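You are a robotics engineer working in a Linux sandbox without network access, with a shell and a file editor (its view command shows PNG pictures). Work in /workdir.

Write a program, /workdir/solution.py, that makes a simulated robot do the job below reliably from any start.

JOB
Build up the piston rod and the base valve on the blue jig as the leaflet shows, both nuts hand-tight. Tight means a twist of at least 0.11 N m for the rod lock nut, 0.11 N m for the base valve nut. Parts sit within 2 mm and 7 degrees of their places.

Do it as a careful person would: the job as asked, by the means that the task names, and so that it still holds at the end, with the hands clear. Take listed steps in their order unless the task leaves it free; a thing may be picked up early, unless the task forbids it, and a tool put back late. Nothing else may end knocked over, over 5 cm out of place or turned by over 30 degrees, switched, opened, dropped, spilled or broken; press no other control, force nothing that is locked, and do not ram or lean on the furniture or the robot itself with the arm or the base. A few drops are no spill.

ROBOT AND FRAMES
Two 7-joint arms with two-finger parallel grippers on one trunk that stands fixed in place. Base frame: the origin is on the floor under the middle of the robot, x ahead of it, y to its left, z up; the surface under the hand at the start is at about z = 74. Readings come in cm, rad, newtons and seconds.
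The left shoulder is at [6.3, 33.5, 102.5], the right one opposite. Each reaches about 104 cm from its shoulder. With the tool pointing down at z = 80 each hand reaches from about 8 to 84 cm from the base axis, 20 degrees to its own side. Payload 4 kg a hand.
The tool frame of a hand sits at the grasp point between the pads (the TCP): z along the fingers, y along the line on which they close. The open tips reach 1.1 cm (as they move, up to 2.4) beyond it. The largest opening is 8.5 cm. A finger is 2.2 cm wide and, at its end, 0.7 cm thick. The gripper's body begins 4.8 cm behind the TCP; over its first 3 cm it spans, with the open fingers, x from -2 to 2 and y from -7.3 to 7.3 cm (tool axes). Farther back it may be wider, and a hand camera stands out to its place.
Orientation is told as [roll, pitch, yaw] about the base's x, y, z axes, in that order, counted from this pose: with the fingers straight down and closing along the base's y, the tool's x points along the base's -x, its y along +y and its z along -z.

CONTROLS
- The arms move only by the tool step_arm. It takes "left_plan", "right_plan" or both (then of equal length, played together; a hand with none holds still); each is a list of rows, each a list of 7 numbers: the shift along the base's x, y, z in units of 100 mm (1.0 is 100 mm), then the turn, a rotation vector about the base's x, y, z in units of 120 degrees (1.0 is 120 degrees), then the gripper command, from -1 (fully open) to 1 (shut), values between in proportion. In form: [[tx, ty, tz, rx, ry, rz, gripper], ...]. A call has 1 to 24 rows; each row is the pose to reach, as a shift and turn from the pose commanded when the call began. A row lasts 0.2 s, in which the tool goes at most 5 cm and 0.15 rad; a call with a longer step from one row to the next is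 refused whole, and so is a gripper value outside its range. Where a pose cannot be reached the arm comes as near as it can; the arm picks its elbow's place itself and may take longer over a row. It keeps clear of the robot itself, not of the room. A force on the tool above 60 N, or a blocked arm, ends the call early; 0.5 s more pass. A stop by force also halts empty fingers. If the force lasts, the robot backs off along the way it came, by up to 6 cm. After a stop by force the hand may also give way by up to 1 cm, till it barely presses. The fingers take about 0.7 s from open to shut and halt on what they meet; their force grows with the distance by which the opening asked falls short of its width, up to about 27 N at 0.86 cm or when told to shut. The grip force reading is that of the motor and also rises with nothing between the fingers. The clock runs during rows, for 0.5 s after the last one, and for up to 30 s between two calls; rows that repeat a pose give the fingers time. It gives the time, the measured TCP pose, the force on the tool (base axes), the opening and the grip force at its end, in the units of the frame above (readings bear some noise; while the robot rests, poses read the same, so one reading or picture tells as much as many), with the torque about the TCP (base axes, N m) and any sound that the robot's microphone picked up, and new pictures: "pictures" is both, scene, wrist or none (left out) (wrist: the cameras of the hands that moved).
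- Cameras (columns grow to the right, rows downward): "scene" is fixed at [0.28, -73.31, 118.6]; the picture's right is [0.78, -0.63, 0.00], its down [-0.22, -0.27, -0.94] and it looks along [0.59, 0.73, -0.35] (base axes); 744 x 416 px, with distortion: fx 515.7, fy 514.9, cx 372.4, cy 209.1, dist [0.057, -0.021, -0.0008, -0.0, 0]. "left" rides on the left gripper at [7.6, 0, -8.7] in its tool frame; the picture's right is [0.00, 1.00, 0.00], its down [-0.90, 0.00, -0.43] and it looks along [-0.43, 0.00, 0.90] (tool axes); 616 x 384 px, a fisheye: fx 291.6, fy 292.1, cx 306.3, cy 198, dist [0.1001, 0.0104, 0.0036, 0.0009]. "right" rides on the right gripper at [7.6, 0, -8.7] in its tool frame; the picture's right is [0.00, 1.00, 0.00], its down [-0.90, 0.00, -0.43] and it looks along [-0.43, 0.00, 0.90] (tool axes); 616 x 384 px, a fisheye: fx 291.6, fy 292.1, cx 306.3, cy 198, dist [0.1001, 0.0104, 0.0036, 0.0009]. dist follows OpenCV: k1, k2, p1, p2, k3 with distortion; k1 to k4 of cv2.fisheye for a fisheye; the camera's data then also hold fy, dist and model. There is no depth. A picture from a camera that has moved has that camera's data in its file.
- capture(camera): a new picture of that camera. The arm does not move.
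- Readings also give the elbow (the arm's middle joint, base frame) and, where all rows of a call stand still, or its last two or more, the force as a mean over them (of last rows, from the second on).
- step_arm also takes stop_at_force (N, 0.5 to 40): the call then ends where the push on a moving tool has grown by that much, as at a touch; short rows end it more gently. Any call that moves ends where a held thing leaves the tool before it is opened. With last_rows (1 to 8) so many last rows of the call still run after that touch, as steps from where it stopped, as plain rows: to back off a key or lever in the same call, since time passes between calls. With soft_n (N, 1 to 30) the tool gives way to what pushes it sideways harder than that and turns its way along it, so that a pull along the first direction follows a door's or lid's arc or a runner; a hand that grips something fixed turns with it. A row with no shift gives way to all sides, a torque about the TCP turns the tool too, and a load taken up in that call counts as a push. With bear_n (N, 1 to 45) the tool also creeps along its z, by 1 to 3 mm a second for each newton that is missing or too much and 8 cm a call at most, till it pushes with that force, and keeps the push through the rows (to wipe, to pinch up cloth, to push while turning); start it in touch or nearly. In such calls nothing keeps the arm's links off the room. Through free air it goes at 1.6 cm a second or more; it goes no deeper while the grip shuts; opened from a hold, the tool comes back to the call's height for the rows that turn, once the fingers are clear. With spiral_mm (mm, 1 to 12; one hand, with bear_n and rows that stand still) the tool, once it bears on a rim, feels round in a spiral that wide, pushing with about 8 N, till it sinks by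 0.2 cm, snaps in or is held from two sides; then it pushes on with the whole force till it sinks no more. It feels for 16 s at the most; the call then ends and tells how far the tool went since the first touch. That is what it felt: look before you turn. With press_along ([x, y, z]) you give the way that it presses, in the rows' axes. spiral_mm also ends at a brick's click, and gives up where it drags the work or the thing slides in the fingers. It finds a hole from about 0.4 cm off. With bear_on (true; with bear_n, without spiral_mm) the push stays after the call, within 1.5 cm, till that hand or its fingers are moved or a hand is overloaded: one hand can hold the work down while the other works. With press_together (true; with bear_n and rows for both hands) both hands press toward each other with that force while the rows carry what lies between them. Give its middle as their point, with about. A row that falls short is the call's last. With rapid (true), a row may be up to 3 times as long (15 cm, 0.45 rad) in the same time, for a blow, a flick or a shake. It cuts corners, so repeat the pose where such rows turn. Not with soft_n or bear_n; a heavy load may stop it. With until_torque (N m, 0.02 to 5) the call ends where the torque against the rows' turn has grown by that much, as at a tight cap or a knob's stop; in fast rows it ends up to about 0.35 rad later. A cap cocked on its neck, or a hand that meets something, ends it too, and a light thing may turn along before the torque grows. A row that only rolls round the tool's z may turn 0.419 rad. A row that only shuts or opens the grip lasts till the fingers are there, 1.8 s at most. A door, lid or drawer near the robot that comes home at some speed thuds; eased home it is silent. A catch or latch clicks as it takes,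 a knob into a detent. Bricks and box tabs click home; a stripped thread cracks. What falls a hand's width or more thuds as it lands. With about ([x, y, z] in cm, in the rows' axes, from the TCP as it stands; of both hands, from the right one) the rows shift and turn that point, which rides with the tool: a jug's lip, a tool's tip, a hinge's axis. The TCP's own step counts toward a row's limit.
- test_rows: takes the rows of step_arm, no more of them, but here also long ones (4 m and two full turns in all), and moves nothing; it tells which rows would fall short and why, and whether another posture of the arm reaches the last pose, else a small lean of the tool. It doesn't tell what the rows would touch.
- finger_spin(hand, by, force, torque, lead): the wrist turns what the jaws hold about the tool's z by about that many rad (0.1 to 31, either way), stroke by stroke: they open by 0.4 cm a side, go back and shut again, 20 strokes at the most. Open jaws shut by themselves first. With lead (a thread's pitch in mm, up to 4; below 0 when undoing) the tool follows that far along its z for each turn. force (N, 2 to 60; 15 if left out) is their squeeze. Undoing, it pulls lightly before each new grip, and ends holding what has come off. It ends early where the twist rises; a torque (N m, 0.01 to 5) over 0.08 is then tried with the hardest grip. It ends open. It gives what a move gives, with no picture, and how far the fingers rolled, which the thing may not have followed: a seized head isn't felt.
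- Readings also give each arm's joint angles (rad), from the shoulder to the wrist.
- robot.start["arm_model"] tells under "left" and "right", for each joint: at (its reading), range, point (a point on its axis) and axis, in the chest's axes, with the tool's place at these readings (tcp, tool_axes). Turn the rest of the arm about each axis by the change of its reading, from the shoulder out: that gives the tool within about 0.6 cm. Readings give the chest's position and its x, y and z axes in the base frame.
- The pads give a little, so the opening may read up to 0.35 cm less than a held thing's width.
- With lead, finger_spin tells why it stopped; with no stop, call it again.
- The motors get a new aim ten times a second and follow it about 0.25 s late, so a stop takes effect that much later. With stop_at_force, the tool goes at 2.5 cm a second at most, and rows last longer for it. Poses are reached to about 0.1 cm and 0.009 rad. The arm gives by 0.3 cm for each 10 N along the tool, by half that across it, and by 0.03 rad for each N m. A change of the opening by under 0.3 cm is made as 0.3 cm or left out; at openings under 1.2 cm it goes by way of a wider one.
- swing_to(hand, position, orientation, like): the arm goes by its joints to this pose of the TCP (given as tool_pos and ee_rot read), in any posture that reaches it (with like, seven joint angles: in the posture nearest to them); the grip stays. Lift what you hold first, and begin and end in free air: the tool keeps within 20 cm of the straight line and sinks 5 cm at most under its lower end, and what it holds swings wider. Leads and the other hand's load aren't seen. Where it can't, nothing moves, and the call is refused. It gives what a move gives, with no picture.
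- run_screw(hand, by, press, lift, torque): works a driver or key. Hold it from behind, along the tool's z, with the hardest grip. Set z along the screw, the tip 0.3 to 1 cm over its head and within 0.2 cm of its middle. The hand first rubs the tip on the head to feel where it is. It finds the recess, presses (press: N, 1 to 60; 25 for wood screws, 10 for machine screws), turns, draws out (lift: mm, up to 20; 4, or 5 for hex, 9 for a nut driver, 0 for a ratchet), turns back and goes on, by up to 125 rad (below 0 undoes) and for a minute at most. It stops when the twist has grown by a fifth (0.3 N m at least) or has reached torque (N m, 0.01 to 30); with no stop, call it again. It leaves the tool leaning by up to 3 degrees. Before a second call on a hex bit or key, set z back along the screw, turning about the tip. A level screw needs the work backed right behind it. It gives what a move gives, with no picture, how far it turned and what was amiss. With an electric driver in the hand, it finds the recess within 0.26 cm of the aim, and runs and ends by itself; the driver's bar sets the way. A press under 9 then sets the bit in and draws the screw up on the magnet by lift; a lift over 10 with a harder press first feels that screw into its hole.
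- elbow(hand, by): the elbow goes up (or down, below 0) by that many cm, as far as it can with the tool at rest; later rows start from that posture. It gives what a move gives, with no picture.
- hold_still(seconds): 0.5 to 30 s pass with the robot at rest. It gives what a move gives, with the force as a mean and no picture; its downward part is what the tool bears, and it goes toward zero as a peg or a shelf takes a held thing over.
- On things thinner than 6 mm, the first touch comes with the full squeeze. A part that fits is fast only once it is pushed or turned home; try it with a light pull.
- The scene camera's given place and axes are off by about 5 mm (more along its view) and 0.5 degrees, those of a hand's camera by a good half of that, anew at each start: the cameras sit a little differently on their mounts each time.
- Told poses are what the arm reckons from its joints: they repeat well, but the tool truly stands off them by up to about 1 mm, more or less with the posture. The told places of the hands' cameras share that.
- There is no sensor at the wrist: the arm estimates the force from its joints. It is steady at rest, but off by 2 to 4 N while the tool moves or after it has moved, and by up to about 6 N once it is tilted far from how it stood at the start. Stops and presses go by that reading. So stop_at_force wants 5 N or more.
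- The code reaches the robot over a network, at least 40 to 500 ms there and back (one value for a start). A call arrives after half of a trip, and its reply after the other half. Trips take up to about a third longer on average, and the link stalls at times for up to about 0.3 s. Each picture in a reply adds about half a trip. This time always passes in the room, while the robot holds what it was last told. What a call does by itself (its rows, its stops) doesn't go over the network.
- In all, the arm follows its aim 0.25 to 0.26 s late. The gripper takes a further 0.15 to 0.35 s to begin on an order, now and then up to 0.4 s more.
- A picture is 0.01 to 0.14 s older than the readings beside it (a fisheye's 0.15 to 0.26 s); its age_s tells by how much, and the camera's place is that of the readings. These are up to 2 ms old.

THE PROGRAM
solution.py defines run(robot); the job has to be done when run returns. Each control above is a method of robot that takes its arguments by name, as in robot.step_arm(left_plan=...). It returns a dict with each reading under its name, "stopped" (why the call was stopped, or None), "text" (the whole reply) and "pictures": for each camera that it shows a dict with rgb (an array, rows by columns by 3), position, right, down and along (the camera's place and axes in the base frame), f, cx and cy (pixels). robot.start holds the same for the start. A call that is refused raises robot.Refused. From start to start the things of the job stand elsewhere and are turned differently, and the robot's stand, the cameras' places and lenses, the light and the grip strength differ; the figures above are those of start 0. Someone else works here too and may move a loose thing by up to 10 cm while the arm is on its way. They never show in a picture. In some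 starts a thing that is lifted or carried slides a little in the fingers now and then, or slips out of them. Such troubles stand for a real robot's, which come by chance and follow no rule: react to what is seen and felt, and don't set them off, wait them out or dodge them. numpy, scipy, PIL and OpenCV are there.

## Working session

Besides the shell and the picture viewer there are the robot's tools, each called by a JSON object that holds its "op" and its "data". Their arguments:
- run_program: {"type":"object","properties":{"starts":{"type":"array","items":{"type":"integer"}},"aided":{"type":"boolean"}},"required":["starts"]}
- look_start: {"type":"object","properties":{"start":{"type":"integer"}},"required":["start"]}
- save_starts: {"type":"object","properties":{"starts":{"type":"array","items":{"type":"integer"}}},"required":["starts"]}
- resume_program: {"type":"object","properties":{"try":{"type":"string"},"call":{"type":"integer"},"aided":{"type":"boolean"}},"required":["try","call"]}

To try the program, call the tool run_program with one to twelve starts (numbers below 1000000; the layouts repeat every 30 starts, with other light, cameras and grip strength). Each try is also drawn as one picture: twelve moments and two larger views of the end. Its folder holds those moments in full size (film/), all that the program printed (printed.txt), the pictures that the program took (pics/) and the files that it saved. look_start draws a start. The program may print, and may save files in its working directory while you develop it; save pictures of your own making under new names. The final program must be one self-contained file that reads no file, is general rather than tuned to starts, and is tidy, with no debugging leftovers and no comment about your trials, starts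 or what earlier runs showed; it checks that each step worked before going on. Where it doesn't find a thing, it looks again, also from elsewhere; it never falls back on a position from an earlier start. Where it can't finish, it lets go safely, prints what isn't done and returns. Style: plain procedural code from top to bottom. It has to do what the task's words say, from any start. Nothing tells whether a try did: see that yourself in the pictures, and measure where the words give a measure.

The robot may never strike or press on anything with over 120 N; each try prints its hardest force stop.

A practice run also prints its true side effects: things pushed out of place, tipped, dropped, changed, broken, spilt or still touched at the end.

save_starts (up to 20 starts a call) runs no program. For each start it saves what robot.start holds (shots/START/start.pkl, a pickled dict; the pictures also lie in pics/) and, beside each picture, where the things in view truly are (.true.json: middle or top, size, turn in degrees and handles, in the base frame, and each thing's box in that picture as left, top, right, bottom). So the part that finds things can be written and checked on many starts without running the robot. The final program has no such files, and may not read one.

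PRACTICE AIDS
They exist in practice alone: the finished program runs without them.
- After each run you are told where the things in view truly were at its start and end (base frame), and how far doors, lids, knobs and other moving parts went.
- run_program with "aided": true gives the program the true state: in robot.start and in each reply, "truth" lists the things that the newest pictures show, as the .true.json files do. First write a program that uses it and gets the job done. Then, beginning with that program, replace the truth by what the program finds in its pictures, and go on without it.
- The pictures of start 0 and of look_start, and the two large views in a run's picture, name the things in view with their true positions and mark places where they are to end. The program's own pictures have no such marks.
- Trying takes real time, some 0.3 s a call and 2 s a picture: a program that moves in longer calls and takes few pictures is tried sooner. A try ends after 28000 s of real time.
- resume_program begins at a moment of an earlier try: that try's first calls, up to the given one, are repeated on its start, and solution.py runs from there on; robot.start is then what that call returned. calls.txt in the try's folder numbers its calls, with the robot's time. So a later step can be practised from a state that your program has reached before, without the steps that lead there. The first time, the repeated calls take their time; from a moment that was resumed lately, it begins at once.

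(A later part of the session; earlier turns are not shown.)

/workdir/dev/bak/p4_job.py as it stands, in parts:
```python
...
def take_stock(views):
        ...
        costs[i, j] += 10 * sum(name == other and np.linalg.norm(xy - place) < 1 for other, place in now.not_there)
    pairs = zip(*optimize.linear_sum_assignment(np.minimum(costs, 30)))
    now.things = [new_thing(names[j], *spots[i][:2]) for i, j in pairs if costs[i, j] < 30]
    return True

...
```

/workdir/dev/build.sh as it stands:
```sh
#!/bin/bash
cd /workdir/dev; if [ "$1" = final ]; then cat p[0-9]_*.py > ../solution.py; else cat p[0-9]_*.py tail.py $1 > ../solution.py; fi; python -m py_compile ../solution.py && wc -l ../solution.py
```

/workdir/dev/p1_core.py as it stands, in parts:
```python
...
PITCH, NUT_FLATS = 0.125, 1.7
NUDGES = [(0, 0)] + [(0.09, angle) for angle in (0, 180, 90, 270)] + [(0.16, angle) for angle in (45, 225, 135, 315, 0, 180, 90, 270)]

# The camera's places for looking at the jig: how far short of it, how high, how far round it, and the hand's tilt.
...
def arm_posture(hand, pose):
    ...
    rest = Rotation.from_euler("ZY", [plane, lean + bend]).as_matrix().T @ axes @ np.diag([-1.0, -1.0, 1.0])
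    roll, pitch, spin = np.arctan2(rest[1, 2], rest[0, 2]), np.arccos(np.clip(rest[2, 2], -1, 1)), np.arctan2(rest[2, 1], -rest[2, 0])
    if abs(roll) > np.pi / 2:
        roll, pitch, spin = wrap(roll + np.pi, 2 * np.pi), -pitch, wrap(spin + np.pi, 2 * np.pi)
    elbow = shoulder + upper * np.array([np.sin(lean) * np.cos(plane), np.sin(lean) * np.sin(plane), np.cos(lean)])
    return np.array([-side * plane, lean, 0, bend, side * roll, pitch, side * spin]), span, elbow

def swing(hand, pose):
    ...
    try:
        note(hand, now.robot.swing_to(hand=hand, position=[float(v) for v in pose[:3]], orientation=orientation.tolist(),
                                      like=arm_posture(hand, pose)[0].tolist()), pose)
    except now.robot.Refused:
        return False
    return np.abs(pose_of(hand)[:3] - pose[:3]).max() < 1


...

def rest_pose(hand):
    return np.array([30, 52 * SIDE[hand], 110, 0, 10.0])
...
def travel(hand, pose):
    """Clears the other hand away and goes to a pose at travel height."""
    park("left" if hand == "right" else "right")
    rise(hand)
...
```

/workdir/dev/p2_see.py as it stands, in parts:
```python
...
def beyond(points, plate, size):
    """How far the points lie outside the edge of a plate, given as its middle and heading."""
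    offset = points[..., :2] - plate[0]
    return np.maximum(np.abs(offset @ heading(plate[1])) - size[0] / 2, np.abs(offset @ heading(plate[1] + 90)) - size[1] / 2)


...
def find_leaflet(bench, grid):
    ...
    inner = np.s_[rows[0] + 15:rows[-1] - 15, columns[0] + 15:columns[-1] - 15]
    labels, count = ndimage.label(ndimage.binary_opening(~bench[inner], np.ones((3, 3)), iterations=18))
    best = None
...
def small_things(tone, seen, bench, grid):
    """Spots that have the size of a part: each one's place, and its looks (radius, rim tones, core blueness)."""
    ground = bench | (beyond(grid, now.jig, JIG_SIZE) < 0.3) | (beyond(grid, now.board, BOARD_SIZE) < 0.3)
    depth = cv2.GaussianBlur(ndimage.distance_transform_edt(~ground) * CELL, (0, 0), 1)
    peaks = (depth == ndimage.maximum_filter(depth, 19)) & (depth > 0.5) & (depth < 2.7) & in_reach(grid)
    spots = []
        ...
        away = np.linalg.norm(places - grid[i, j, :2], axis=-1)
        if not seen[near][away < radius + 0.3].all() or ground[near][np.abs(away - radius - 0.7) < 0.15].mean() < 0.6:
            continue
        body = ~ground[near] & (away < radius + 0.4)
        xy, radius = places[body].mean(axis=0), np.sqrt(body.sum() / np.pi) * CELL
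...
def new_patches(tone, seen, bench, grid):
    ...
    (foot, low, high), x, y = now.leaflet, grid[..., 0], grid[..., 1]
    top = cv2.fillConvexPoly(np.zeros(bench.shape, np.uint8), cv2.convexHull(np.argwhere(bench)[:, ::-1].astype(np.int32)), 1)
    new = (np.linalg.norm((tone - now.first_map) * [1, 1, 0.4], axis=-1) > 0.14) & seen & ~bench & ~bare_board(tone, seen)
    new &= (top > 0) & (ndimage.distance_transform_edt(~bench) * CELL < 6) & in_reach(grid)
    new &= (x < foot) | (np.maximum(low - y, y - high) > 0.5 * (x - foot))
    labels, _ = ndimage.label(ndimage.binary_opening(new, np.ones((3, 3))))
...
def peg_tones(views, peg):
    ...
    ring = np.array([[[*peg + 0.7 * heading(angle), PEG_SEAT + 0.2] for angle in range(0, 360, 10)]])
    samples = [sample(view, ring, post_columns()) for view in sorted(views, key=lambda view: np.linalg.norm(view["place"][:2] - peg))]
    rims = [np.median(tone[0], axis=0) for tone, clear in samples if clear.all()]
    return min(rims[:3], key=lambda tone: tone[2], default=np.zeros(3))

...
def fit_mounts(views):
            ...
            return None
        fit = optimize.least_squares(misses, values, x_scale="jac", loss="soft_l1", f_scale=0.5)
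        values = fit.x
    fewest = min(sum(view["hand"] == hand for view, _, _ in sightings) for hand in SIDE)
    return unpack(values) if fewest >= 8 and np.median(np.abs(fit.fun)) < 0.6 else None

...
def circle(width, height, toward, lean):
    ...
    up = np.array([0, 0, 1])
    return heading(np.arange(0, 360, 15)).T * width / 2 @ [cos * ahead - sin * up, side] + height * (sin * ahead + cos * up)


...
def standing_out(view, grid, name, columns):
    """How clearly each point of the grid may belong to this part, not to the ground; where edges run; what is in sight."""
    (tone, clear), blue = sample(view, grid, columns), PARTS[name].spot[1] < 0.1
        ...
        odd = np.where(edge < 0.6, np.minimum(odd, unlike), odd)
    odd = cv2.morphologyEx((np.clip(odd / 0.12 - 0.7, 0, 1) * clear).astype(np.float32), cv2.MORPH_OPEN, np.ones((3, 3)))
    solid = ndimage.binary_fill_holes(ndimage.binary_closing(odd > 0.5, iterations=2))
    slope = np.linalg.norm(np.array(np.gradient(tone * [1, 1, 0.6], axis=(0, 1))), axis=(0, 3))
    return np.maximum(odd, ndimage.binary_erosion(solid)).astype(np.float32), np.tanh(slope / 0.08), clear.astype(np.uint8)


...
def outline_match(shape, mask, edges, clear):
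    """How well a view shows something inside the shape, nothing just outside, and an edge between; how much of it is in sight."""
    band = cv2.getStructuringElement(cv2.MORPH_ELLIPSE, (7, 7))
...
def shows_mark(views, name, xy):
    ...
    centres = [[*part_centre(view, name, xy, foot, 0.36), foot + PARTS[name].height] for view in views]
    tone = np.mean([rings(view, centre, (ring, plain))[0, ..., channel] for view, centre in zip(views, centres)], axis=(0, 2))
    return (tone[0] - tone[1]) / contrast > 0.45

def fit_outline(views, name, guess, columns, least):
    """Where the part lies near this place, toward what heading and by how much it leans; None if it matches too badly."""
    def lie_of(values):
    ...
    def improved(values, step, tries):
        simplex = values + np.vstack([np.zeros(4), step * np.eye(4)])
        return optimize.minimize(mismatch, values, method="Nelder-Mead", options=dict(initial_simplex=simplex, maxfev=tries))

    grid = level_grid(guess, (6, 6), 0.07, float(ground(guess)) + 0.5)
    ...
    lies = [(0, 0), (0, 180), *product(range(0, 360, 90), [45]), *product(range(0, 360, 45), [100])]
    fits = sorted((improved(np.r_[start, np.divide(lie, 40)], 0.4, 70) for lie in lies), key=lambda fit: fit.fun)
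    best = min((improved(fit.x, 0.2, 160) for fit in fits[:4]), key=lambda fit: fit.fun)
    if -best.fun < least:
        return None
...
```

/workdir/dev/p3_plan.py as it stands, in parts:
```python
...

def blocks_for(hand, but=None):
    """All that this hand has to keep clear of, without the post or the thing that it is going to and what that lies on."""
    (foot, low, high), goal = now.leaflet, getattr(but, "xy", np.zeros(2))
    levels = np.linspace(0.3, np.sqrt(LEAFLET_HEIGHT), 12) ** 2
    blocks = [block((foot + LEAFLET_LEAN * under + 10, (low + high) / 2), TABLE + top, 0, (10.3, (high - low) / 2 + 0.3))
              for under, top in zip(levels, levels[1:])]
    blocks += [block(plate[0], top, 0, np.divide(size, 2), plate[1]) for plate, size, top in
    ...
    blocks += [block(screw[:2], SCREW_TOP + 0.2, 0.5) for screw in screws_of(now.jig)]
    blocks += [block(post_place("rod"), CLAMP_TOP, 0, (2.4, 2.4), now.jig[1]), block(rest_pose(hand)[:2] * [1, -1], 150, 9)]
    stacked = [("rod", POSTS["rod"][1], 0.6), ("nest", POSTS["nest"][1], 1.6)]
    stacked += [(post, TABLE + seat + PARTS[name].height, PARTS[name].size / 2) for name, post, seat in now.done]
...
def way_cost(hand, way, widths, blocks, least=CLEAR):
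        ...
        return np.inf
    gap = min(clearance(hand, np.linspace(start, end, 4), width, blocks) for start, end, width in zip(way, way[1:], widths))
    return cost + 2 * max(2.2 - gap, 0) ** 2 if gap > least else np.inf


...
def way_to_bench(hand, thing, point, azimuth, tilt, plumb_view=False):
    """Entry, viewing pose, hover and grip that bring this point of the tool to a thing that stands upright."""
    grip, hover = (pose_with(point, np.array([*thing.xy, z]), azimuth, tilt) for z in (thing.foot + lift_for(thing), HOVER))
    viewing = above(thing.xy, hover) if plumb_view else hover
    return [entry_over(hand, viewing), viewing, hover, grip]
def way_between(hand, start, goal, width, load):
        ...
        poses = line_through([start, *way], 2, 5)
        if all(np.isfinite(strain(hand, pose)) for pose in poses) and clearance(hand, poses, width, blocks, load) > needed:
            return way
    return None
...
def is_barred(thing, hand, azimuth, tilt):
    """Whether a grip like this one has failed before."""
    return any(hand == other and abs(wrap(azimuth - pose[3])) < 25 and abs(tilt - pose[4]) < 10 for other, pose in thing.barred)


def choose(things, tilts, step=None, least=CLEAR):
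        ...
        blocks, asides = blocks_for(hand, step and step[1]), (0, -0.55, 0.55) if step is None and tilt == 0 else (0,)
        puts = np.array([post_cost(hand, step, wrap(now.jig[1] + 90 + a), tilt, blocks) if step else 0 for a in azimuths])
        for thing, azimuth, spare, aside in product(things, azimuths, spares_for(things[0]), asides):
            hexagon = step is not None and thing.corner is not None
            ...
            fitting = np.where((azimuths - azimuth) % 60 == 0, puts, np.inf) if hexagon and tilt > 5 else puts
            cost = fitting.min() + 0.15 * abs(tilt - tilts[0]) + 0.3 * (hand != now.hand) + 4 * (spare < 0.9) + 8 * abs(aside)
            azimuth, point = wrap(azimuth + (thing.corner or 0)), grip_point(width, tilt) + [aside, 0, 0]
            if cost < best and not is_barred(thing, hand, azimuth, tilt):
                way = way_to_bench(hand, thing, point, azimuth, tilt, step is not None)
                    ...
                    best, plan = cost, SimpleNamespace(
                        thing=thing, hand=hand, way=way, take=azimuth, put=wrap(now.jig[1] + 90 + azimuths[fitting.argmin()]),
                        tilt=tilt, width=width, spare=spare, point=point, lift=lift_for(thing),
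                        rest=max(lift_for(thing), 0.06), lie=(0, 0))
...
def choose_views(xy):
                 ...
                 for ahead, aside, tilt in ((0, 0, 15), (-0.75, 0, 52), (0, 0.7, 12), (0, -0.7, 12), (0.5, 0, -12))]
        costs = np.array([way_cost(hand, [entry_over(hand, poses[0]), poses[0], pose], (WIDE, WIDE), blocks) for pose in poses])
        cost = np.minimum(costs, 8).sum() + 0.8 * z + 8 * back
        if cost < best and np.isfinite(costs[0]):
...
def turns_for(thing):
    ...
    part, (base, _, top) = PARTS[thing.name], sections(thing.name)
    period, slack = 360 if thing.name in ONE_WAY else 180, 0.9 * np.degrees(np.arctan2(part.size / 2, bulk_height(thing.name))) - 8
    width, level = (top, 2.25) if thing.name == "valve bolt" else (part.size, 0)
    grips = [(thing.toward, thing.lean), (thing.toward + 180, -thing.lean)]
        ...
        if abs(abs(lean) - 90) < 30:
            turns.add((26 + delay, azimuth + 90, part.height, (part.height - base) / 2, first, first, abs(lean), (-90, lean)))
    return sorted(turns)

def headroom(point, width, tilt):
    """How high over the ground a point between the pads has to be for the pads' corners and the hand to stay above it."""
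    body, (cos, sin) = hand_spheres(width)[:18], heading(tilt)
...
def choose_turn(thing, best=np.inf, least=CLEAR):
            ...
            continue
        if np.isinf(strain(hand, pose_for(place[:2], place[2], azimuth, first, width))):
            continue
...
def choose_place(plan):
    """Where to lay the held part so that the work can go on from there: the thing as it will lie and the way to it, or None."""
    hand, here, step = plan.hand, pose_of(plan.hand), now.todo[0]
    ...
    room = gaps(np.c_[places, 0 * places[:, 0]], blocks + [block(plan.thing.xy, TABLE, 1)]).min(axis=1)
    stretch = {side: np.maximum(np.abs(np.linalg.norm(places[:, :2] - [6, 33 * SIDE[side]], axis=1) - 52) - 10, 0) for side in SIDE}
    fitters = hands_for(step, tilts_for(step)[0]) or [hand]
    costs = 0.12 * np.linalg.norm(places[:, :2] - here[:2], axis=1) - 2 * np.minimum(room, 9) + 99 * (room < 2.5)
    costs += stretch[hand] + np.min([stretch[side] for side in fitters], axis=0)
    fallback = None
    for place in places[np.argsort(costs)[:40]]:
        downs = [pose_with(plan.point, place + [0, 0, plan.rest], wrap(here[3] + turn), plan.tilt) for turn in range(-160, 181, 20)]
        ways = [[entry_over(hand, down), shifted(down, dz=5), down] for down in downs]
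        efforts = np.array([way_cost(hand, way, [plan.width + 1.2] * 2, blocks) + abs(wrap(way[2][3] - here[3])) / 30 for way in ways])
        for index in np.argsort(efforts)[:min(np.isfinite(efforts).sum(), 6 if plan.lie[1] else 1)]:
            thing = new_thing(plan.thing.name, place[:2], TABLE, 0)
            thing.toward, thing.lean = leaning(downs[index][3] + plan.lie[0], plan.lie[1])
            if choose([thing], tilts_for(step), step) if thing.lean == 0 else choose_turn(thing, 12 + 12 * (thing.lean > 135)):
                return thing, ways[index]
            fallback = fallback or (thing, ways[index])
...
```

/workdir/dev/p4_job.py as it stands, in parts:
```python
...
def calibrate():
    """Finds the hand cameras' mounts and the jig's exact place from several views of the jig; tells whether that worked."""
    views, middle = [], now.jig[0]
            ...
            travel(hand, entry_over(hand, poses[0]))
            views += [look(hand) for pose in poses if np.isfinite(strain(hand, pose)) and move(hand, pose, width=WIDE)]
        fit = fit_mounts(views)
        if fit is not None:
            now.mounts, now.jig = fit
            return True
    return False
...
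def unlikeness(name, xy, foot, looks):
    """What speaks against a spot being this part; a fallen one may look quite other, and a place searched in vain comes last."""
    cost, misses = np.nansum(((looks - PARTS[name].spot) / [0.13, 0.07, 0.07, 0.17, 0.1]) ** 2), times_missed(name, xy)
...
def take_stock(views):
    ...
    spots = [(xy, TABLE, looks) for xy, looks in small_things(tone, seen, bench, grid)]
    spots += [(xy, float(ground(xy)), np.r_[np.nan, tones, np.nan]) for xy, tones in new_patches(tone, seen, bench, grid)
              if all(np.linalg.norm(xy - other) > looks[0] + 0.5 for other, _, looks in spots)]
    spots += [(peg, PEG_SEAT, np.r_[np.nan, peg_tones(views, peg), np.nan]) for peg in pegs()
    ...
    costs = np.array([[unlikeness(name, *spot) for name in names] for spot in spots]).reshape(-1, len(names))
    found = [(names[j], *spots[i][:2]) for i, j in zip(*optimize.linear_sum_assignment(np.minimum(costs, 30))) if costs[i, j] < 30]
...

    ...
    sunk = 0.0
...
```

```bash
cd /workdir/dev; mkdir -p bak5; cp p[0-9]_*.py bak5/; cat > /tmp/ed1.py <<'EOF'
import sys
sys.path.insert(0,'/workdir/dev')
from ed import *
sub('p1_core.py',
'''NUDGES = [(0, 0)] + [(0.09, angle) for angle in (0, 180, 90, 270)] + [(0.16, angle) for angle in (45, 225, 135, 315, 0, 180, 90, 270)]
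''',
'''
# How far and which way a part that catches on a post is shifted for the next attempt.
NUDGES = [(0, 0), *product([0.09], (0, 180, 90, 270)), *product([0.16], (45, 225, 135, 315, 0, 180, 90, 270))]
''',
'''    roll, pitch, spin = np.arctan2(rest[1, 2], rest[0, 2]), np.arccos(np.clip(rest[2, 2], -1, 1)), np.arctan2(rest[2, 1], -rest[2, 0])
    if abs(roll) > np.pi / 2:
        roll, pitch, spin = wrap(roll + np.pi, 2 * np.pi), -pitch, wrap(spin + np.pi, 2 * np.pi)
''',
'''    twist, spin = np.arctan2(rest[1, 2], rest[0, 2]), np.arctan2(rest[2, 1], -rest[2, 0])
    pitch = np.arccos(np.clip(rest[2, 2], -1, 1))
    if abs(twist) > np.pi / 2:
        twist, pitch, spin = wrap(twist + np.pi, 2 * np.pi), -pitch, wrap(spin + np.pi, 2 * np.pi)
''',
'side * roll, pitch','side * twist, pitch',
'''    try:
        note(hand, now.robot.swing_to(hand=hand, position=[float(v) for v in pose[:3]], orientation=orientation.tolist(),
                                      like=arm_posture(hand, pose)[0].tolist()), pose)
    except now.robot.Refused:
        return False
''',
'''    try:
        reply = now.robot.swing_to(hand=hand, position=[float(v) for v in pose[:3]], orientation=orientation.tolist(),
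                                   like=arm_posture(hand, pose)[0].tolist())
    except now.robot.Refused:
        return False
    note(hand, reply, pose)
''')
sub('p2_see.py',
'''    offset = points[..., :2] - plate[0]
    return np.maximum(np.abs(offset @ heading(plate[1])) - size[0] / 2, np.abs(offset @ heading(plate[1] + 90)) - size[1] / 2)
''',
'''    along, across = ((points[..., :2] - plate[0]) @ heading(plate[1] + turn) for turn in (0, 90))
    return np.maximum(np.abs(along) - size[0] / 2, np.abs(across) - size[1] / 2)
''',
'''    ground = bench | (beyond(grid, now.jig, JIG_SIZE) < 0.3) | (beyond(grid, now.board, BOARD_SIZE) < 0.3)
    depth = cv2.GaussianBlur(ndimage.distance_transform_edt(~ground) * CELL, (0, 0), 1)
''',
'''    bare = bench | (beyond(grid, now.jig, JIG_SIZE) < 0.3) | (beyond(grid, now.board, BOARD_SIZE) < 0.3)
    depth = cv2.GaussianBlur(ndimage.distance_transform_edt(~bare) * CELL, (0, 0), 1)
''',
'or ground[near][np.abs(away','or bare[near][np.abs(away',
'body = ~ground[near]','body = ~bare[near]',
'''    top = cv2.fillConvexPoly(np.zeros(bench.shape, np.uint8), cv2.convexHull(np.argwhere(bench)[:, ::-1].astype(np.int32)), 1)
    new = (np.linalg.norm((tone - now.first_map) * [1, 1, 0.4], axis=-1) > 0.14) & seen & ~bench & ~bare_board(tone, seen)
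    new &= (top > 0) & (ndimage.distance_transform_edt(~bench) * CELL < 6) & in_reach(grid)
''',
'''    edge = cv2.convexHull(np.argwhere(bench)[:, ::-1].astype(np.int32))
    top = cv2.fillConvexPoly(np.zeros(bench.shape, np.uint8), edge, 1)
    new = np.linalg.norm((tone - now.first_map) * [1, 1, 0.4], axis=-1) > 0.14
    new &= seen & ~bench & ~bare_board(tone, seen)
    new &= (top > 0) & (ndimage.distance_transform_edt(~bench) * CELL < 6) & in_reach(grid)
''',
'''    samples = [sample(view, ring, post_columns()) for view in sorted(views, key=lambda view: np.linalg.norm(view["place"][:2] - peg))]
''',
'''    steepest_first = sorted(views, key=lambda view: np.linalg.norm(view["place"][:2] - peg))
    samples = [sample(view, ring, post_columns()) for view in steepest_first]
''',
'''    return heading(np.arange(0, 360, 15)).T * width / 2 @ [cos * ahead - sin * up, side] + height * (sin * ahead + cos * up)
''',
'''    across, axis = cos * ahead - sin * up, sin * ahead + cos * up
    return heading(np.arange(0, 360, 15)).T * width / 2 @ [across, side] + height * axis
''',
'''    """How clearly each point of the grid may belong to this part, not to the ground; where edges run; what is in sight."""''',
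'''    """Maps of what stands out from the ground and may be this part, of where edges run, and of what is in sight."""''',
'''    odd = cv2.morphologyEx((np.clip(odd / 0.12 - 0.7, 0, 1) * clear).astype(np.float32), cv2.MORPH_OPEN, np.ones((3, 3)))
''',
'''    odd = (np.clip(odd / 0.12 - 0.7, 0, 1) * clear).astype(np.float32)
    odd = cv2.morphologyEx(odd, cv2.MORPH_OPEN, np.ones((3, 3)))
''',
'''    return np.maximum(odd, ndimage.binary_erosion(solid)).astype(np.float32), np.tanh(slope / 0.08), clear.astype(np.uint8)
''',
'''    mask = np.maximum(odd, ndimage.binary_erosion(solid)).astype(np.float32)
    return mask, np.tanh(slope / 0.08), clear.astype(np.uint8)
''',
'''    """How well a view shows something inside the shape, nothing just outside, and an edge between; how much of it is in sight."""''',
'''    """How well a view shows the shape filled, bare around and edged between; and how much of it is in sight."""''',
'''    tone = np.mean([rings(view, centre, (ring, plain))[0, ..., channel] for view, centre in zip(views, centres)], axis=(0, 2))
''',
'''    samples = [rings(view, centre, (ring, plain))[0, ..., channel] for view, centre in zip(views, centres)]
    tone = np.mean(samples, axis=(0, 2))
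''',
'''    """Where the part lies near this place, toward what heading and by how much it leans; None if it matches too badly."""''',
'''    """Where the part lies near this place, which way and by how much it leans; None if it matches too badly."""''',
'''        simplex = values + np.vstack([np.zeros(4), step * np.eye(4)])
        return optimize.minimize(mismatch, values, method="Nelder-Mead", options=dict(initial_simplex=simplex, maxfev=tries))
''',
'''        options = dict(initial_simplex=values + np.vstack([np.zeros(4), step * np.eye(4)]), maxfev=tries)
        return optimize.minimize(mismatch, values, method="Nelder-Mead", options=options)
''')
sub('p3_plan.py',
'''    """All that this hand has to keep clear of, without the post or the thing that it is going to and what that lies on."""''',
'''    """All that this hand has to keep clear of, but for the post or thing that it is going to and what that lies on."""''',
'''    blocks = [block((foot + LEAFLET_LEAN * under + 10, (low + high) / 2), TABLE + top, 0, (10.3, (high - low) / 2 + 0.3))
''',
'''    middle, half = (low + high) / 2, (high - low) / 2
    blocks = [block((foot + LEAFLET_LEAN * under + 10, middle), TABLE + top, 0, (10.3, half + 0.3))
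''',
'''    blocks += [block(post_place("rod"), CLAMP_TOP, 0, (2.4, 2.4), now.jig[1]), block(rest_pose(hand)[:2] * [1, -1], 150, 9)]
''',
'''    blocks.append(block(post_place("rod"), CLAMP_TOP, 0, (2.4, 2.4), now.jig[1]))
    blocks.append(block(rest_pose(other_hand(hand))[:2], 150, 9))
''',
'''    gap = min(clearance(hand, np.linspace(start, end, 4), width, blocks) for start, end, width in zip(way, way[1:], widths))
''',
'''    gap = min(clearance(hand, np.linspace(start, end, 4), width, blocks)
              for start, end, width in zip(way, way[1:], widths))
''',
'''    grip, hover = (pose_with(point, np.array([*thing.xy, z]), azimuth, tilt) for z in (thing.foot + lift_for(thing), HOVER))
''',
'''    grip = pose_with(point, np.array([*thing.xy, thing.foot + lift_for(thing)]), azimuth, tilt)
    hover = pose_with(point, np.array([*thing.xy, HOVER]), azimuth, tilt)
''',
'''        if all(np.isfinite(strain(hand, pose)) for pose in poses) and clearance(hand, poses, width, blocks, load) > needed:
''',
'''        if all(reaches(hand, pose) for pose in poses) and clearance(hand, poses, width, blocks, load) > needed:
''',
'''def blocks_for(''','''def reaches(hand, pose):
    return np.isfinite(strain(hand, pose))


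def blocks_for(''',
'''    return any(hand == other and abs(wrap(azimuth - pose[3])) < 25 and abs(tilt - pose[4]) < 10 for other, pose in thing.barred)
''',
'''    return any(hand == other and abs(wrap(azimuth - pose[3])) < 25 and abs(tilt - pose[4]) < 10
               for other, pose in thing.barred)
''',
'''        puts = np.array([post_cost(hand, step, wrap(now.jig[1] + 90 + a), tilt, blocks) if step else 0 for a in azimuths])
''',
'''        put_azimuths = wrap(now.jig[1] + 90 + azimuths)
        puts = np.array([post_cost(hand, step, azimuth, tilt, blocks) if step else 0 for azimuth in put_azimuths])
''',
'''            cost = fitting.min() + 0.15 * abs(tilt - tilts[0]) + 0.3 * (hand != now.hand) + 4 * (spare < 0.9) + 8 * abs(aside)
''',
'''            cost = fitting.min() + 0.15 * abs(tilt - tilts[0]) + 0.3 * (hand != now.hand)
            cost += 4 * (spare < 0.9) + 8 * abs(aside)
''',
'''put=wrap(now.jig[1] + 90 + azimuths[fitting.argmin()]),
''','''put=put_azimuths[fitting.argmin()],
''',
'''        costs = np.array([way_cost(hand, [entry_over(hand, poses[0]), poses[0], pose], (WIDE, WIDE), blocks) for pose in poses])
''',
'''        entry = entry_over(hand, poses[0])
        costs = np.array([way_cost(hand, [entry, poses[0], pose], (WIDE, WIDE), blocks) for pose in poses])
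''',
'''    period, slack = 360 if thing.name in ONE_WAY else 180, 0.9 * np.degrees(np.arctan2(part.size / 2, bulk_height(thing.name))) - 8
''',
'''    period = 360 if thing.name in ONE_WAY else 180
    slack = 0.9 * np.degrees(np.arctan2(part.size / 2, bulk_height(thing.name))) - 8
''',
'''            turns.add((26 + delay, azimuth + 90, part.height, (part.height - base) / 2, first, first, abs(lean), (-90, lean)))
''',
'''            halfway = (part.height - base) / 2
            turns.add((26 + delay, azimuth + 90, part.height, halfway, first, first, abs(lean), (-90, lean)))
''',
'''    """How high over the ground a point between the pads has to be for the pads' corners and the hand to stay above it."""''',
'''    """How high a point between the pads has to be for the pads' corners and the hand to stay above the ground."""''',
'''        if np.isinf(strain(hand, pose_for(place[:2], place[2], azimuth, first, width))):''',
'''        if not reaches(hand, pose_for(place[:2], place[2], azimuth, first, width)):''',
'''    """Where to lay the held part so that the work can go on from there: the thing as it will lie and the way to it, or None."""''',
'''    """Where to lay the held part so that the work can go on: the thing as it will lie and the way there, or None."""''',
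'''    stretch = {side: np.maximum(np.abs(np.linalg.norm(places[:, :2] - [6, 33 * SIDE[side]], axis=1) - 52) - 10, 0) for side in SIDE}
''',
'''    spans = {side: np.linalg.norm(places[:, :2] - [6, 33 * SIDE[side]], axis=1) for side in SIDE}
    stretch = {side: np.maximum(np.abs(spans[side] - 52) - 10, 0) for side in SIDE}
''',
'''        downs = [pose_with(plan.point, place + [0, 0, plan.rest], wrap(here[3] + turn), plan.tilt) for turn in range(-160, 181, 20)]
''',
'''        downs = [pose_with(plan.point, place + [0, 0, plan.rest], wrap(here[3] + turn), plan.tilt) for turn in turns]
''',
'''    fallback = None
''','''    fallback, turns = None, np.arange(-160, 181, 20)
''',
'''        efforts = np.array([way_cost(hand, way, [plan.width + 1.2] * 2, blocks) + abs(wrap(way[2][3] - here[3])) / 30 for way in ways])
''',
'''        efforts = np.abs(turns) / 30 + [way_cost(hand, way, [plan.width + 1.2] * 2, blocks) for way in ways]
''',
'''            if choose([thing], tilts_for(step), step) if thing.lean == 0 else choose_turn(thing, 12 + 12 * (thing.lean > 135)):
''',
'''            limit = 24 if thing.lean > 135 else 12
            if choose([thing], tilts_for(step), step) if thing.lean == 0 else choose_turn(thing, limit):
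''')
sub('p1_core.py',
'''def rest_pose(hand):''','''def other_hand(hand):
    return "left" if hand == "right" else "right"


def rest_pose(hand):''',
'park("left" if hand == "right" else "right")','park(other_hand(hand))')
sub('p4_job.py',
'''    """Finds the hand cameras' mounts and the jig's exact place from several views of the jig; tells whether that worked."""''',
'''    """Finds the hand cameras' mounts and the jig's exact place from views of the jig; tells whether that worked."""''',
'if np.isfinite(strain(hand, pose)) and move','if reaches(hand, pose) and move',
'''    """What speaks against a spot being this part; a fallen one may look quite other, and a place searched in vain comes last."""''',
'''    """What speaks against a spot being this part; a fallen one may look different, a searched place comes last."""''',
'''    spots += [(xy, float(ground(xy)), np.r_[np.nan, tones, np.nan]) for xy, tones in new_patches(tone, seen, bench, grid)
''',
'''    spots += [(xy, float(ground(xy)), np.r_[np.nan, rim, np.nan]) for xy, rim in new_patches(tone, seen, bench, grid)
''',
'''    found = [(names[j], *spots[i][:2]) for i, j in zip(*optimize.linear_sum_assignment(np.minimum(costs, 30))) if costs[i, j] < 30]
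''',
'''    pairs = zip(*optimize.linear_sum_assignment(np.minimum(costs, 30)))
    found = [(names[j], *spots[i][:2]) for i, j in pairs if costs[i, j] < 30]
''',
'''    """Whether the part is between the fingers; the cone spring's light grip tells nothing, so its purple is looked for."""''',
'''    """Whether the part is between the fingers; the lightly held cone spring is told by its purple colour."""''',
'''    places = [xy for xy, _ in small_things(tone, seen, bare_bench(tone, seen), grid) if np.linalg.norm(xy - thing.xy) < 7]
''',
'''    spots = small_things(tone, seen, bare_bench(tone, seen), grid)
    places = [xy for xy, _ in spots if np.linalg.norm(xy - thing.xy) < 7]
''',
'''        move(plan.hand, at_height(pose_of(plan.hand), held_at(plan, ledge + 0.35)[2]), held_at(plan, ledge + 0.35, shift, twist))
''',
'''        start = held_at(plan, ledge + 0.35, shift, twist)
        move(plan.hand, at_height(pose_of(plan.hand), start[2]), start)
''',
'''    """Slides the held part down its post, with care at the tip and at the rod's shoulder; tells whether it got to its seat."""''',
'''    """Slides the held part down its post, with care at the tip and the rod's shoulder; tells whether it got down."""''',
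'''    """Turns the nut stroke by stroke; it is tight when, at the end of its way, it forces the shut jaws apart (0.2 N m or more)."""''',
'''    """Turns the nut stroke by stroke; it is tight when, at the end of its way, it forces the shut jaws apart."""''',
'''    """Sets the held nut on the thread, or takes it up there if it has slipped, and runs it down; tells whether it came tight."""''',
'''    """Sets the nut on the thread, takes it up there again if it slips, and runs it down; tells whether it is tight."""''',
'''    print("Not fitted: " + ", ".join(step[0] for step in now.todo) if now.todo else "All parts are fitted and both nuts are tight.")''',
'''    if now.todo:
        print("Not fitted: " + ", ".join(step[0] for step in now.todo))
    else:
        print("All parts are fitted and both nuts are tight.")''')
EOF
python /tmp/ed1.py && for f in p[0-9]_*.py; do awk -v f=$f 'length($0) > 120 {print f":"NR": "length($0)}' $f; done; ./build.sh final; tail -5 /tmp/e48.out; cat e45.py | head -60
```

```text
1472 ../solution.py
60 jig [ 60. -17.] nut:move 20s
61 jig [60.  8.]  18s
62 jig [65.  8.] nut:move 21s
63 jig [65. 18.]  18s
64 jig [65. -2.]  19s
# offline feasibility of all steps on all layouts
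from lib import *
import lib
from multiprocessing import Pool
R={}
for d in sorted(glob.glob('/workdir/runs/03[0-9]_*')):
    try:
        restore(d.split('/')[-1])
        if len(now.things)==20: R[int(d.split('start')[1])%30]=d.split('/')[-1]
    except Exception as e: pass
def f(k):
    restore(R[k]); out=[]; t0=time.time()
    for step in STEPS:
        things=named(step[0]); direct=choose(things,tilts_for(step),step); plan=direct
        if not direct:
            plan=choose(things,(0, 7, 38) if step[0] == "cone spring" else (38, 30, 46, 22, 54, 14, 7, 0))
            if plan is None:
                p=choose_turn(things[0]); out.append(f'{step[0]}{things[0].xy.round()}:NONE turn {p is not None}'); forget(things[0])
            else:
                forget(plan.thing); lib.pose_of=lambda h:plan.way[2]; r=choose_place(plan)
                ok=r is not None and choose([r[0]],tilts_for(step),step) is not None
                out.append(f'{step[0].split()[-1]}:move t{plan.tilt}'+('' if ok else ' NOPLACE'))
        if plan:
            forget(plan.thing); now.hand=plan.hand
            g=min(clearance(plan.hand,np.linspace(a,b,4),w,blocks_for(plan.hand,plan.thing)) for a,b,w in zip(plan.way,plan.way[1:],(plan.width+3,plan.width+plan.spare,plan.width+plan.spare)))
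            if g<.3: out.append(f'{step[0].split()[-1]}:gap{g:.2f}')
        now.done.append(now.todo.pop(0))
    return f'{k} {R[k][:3]} jig {now.jig[0].round()} '+' '.join(out)+f' {time.time()-t0:.0f}s'
if __name__=='__main__':
    print(sorted(set(range(30))-set(R)))
    with Pool(2) as p:
        for o in p.imap(f,[int(a) for a in sys.argv[1:]] or sorted(R)): print(o,flush=True)
```

```bash
cd /workdir/dev; cat > chk.py <<'EOF'
import ast,builtins,symtable
src=open('/workdir/solution.py').read(); t=ast.parse(src)
top=symtable.symtable(src,'s','exec')
G={s.get_name() for s in top.get_symbols() if s.is_assigned() or s.is_imported() or s.is_namespace()}
used=set()
def walk(tb,path):
    for s in tb.get_symbols():
        n=s.get_name()
        if s.is_referenced() and (s.is_global() or tb is top):
            used.add(n)
            if n not in G and not hasattr(builtins,n): print('undefined',path,n)
        if tb is not top and s.is_local() and n in G: print('shadows',path,n)
        if tb is not top and s.is_local() and not s.is_referenced() and n!='_' and not n.startswith('.'):
            def inch(x): return any(n in c.get_identifiers() or inch(c) for c in x.get_children())
            if not inch(tb): print('unused local',path,n)
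    for c in tb.get_children(): walk(c,path+'/'+c.get_name())
walk(top,'')
print('unused',G-used)
EOF
python chk.py; python e45.py 0 5
```

```text
unused local /roll axis
unused local /find_leaflet count
unused local /peg_tones ring
shadows /peg_tones rims
unused local /screws_of jig
shadows /fit_mounts fit
unused local /fit_mounts/misses mounts
unused local /fit_mounts/misses jig
unused local /rims toward
unused local /rims lean
unused local /shows_mark ring
unused local /shows_mark plain
unused local /shows_mark channel
unused local /shows_mark foot
unused local /fit_outline columns
unused local /fit_outline/shapes count
shadows /fit_outline/lambda fit
shadows /fit_outline/genexpr fit
shadows /fit_outline/lambda fit
unused local /blocks_for foot
unused local /blocks_for goal
unused local /blocks_for middle
unused local /blocks_for half
unused local /choose blocks
unused local /choose_views xy
unused local /choose_views blocks
unused local /choose_views shifts
unused local /choose_views entry
unused local /choose_place spans
unused local /survey side
unused local /calibrate extra
unused local /calibrate ahead
shadows /calibrate fit
unused local /forget thing
unused local /named name
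unused local /take_stock spot
unused {'run'}
[]
0 036 jig [60.  3.]  40s
5 036 jig [60. -7.]  41s
```

```bash
cd /workdir/dev; cat > /tmp/ed1.py <<'EOF'
import sys
sys.path.insert(0,'/workdir/dev')
from ed import *
sub('p2_see.py',
'labels, count = ndimage.label(ndimage.binary_opening(~bench','labels, _ = ndimage.label(ndimage.binary_opening(~bench',
'''    rims = [np.median(tone[0], axis=0) for tone, clear in samples if clear.all()]
    return min(rims[:3],''','''    shown = [np.median(tone[0], axis=0) for tone, clear in samples if clear.all()]
    return min(shown[:3],''',
'''        fit = optimize.least_squares(misses, values, x_scale="jac", loss="soft_l1", f_scale=0.5)
        values = fit.x
''','''        result = optimize.least_squares(misses, values, x_scale="jac", loss="soft_l1", f_scale=0.5)
        values = result.x
''','np.abs(fit.fun)','np.abs(result.fun)',
'''    fits = sorted((improved(np.r_[start, np.divide(lie, 40)], 0.4, 70) for lie in lies), key=lambda fit: fit.fun)
    best = min((improved(fit.x, 0.2, 160) for fit in fits[:4]), key=lambda fit: fit.fun)
''','''    rough = sorted((improved(np.r_[start, np.divide(lie, 40)], 0.4, 70) for lie in lies), key=lambda found: found.fun)
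    best = min((improved(found.x, 0.2, 160) for found in rough[:4]), key=lambda found: found.fun)
''')
sub('p4_job.py','''        fit = fit_mounts(views)
        if fit is not None:
            now.mounts, now.jig = fit
''','''        found = fit_mounts(views)
        if found is not None:
            now.mounts, now.jig = found
''')
EOF
python /tmp/ed1.py; ./build.sh final; python chk.py | grep -v "unused local"; awk 'length($0)>120' ../solution.py; pkill -f e48.py; cat /tmp/e48.out | tail -12
```

```text
1472 ../solution.py
unused {'run'}
58 jig [60. 13.]  19s
59 jig [65.  8.] nut:move nut:move 21s
60 jig [ 60. -17.] nut:move 20s
61 jig [60.  8.]  18s
62 jig [65.  8.] nut:move 21s
63 jig [65. 18.]  18s
64 jig [65. -2.]  19s
65 jig [60. -2.]  18s
66 jig [70.  3.] bolt:high 28s
67 jig [ 60. -12.] nut:move 36s
68 jig [65. 13.]  34s
69 jig [65. -2.]  26s
```

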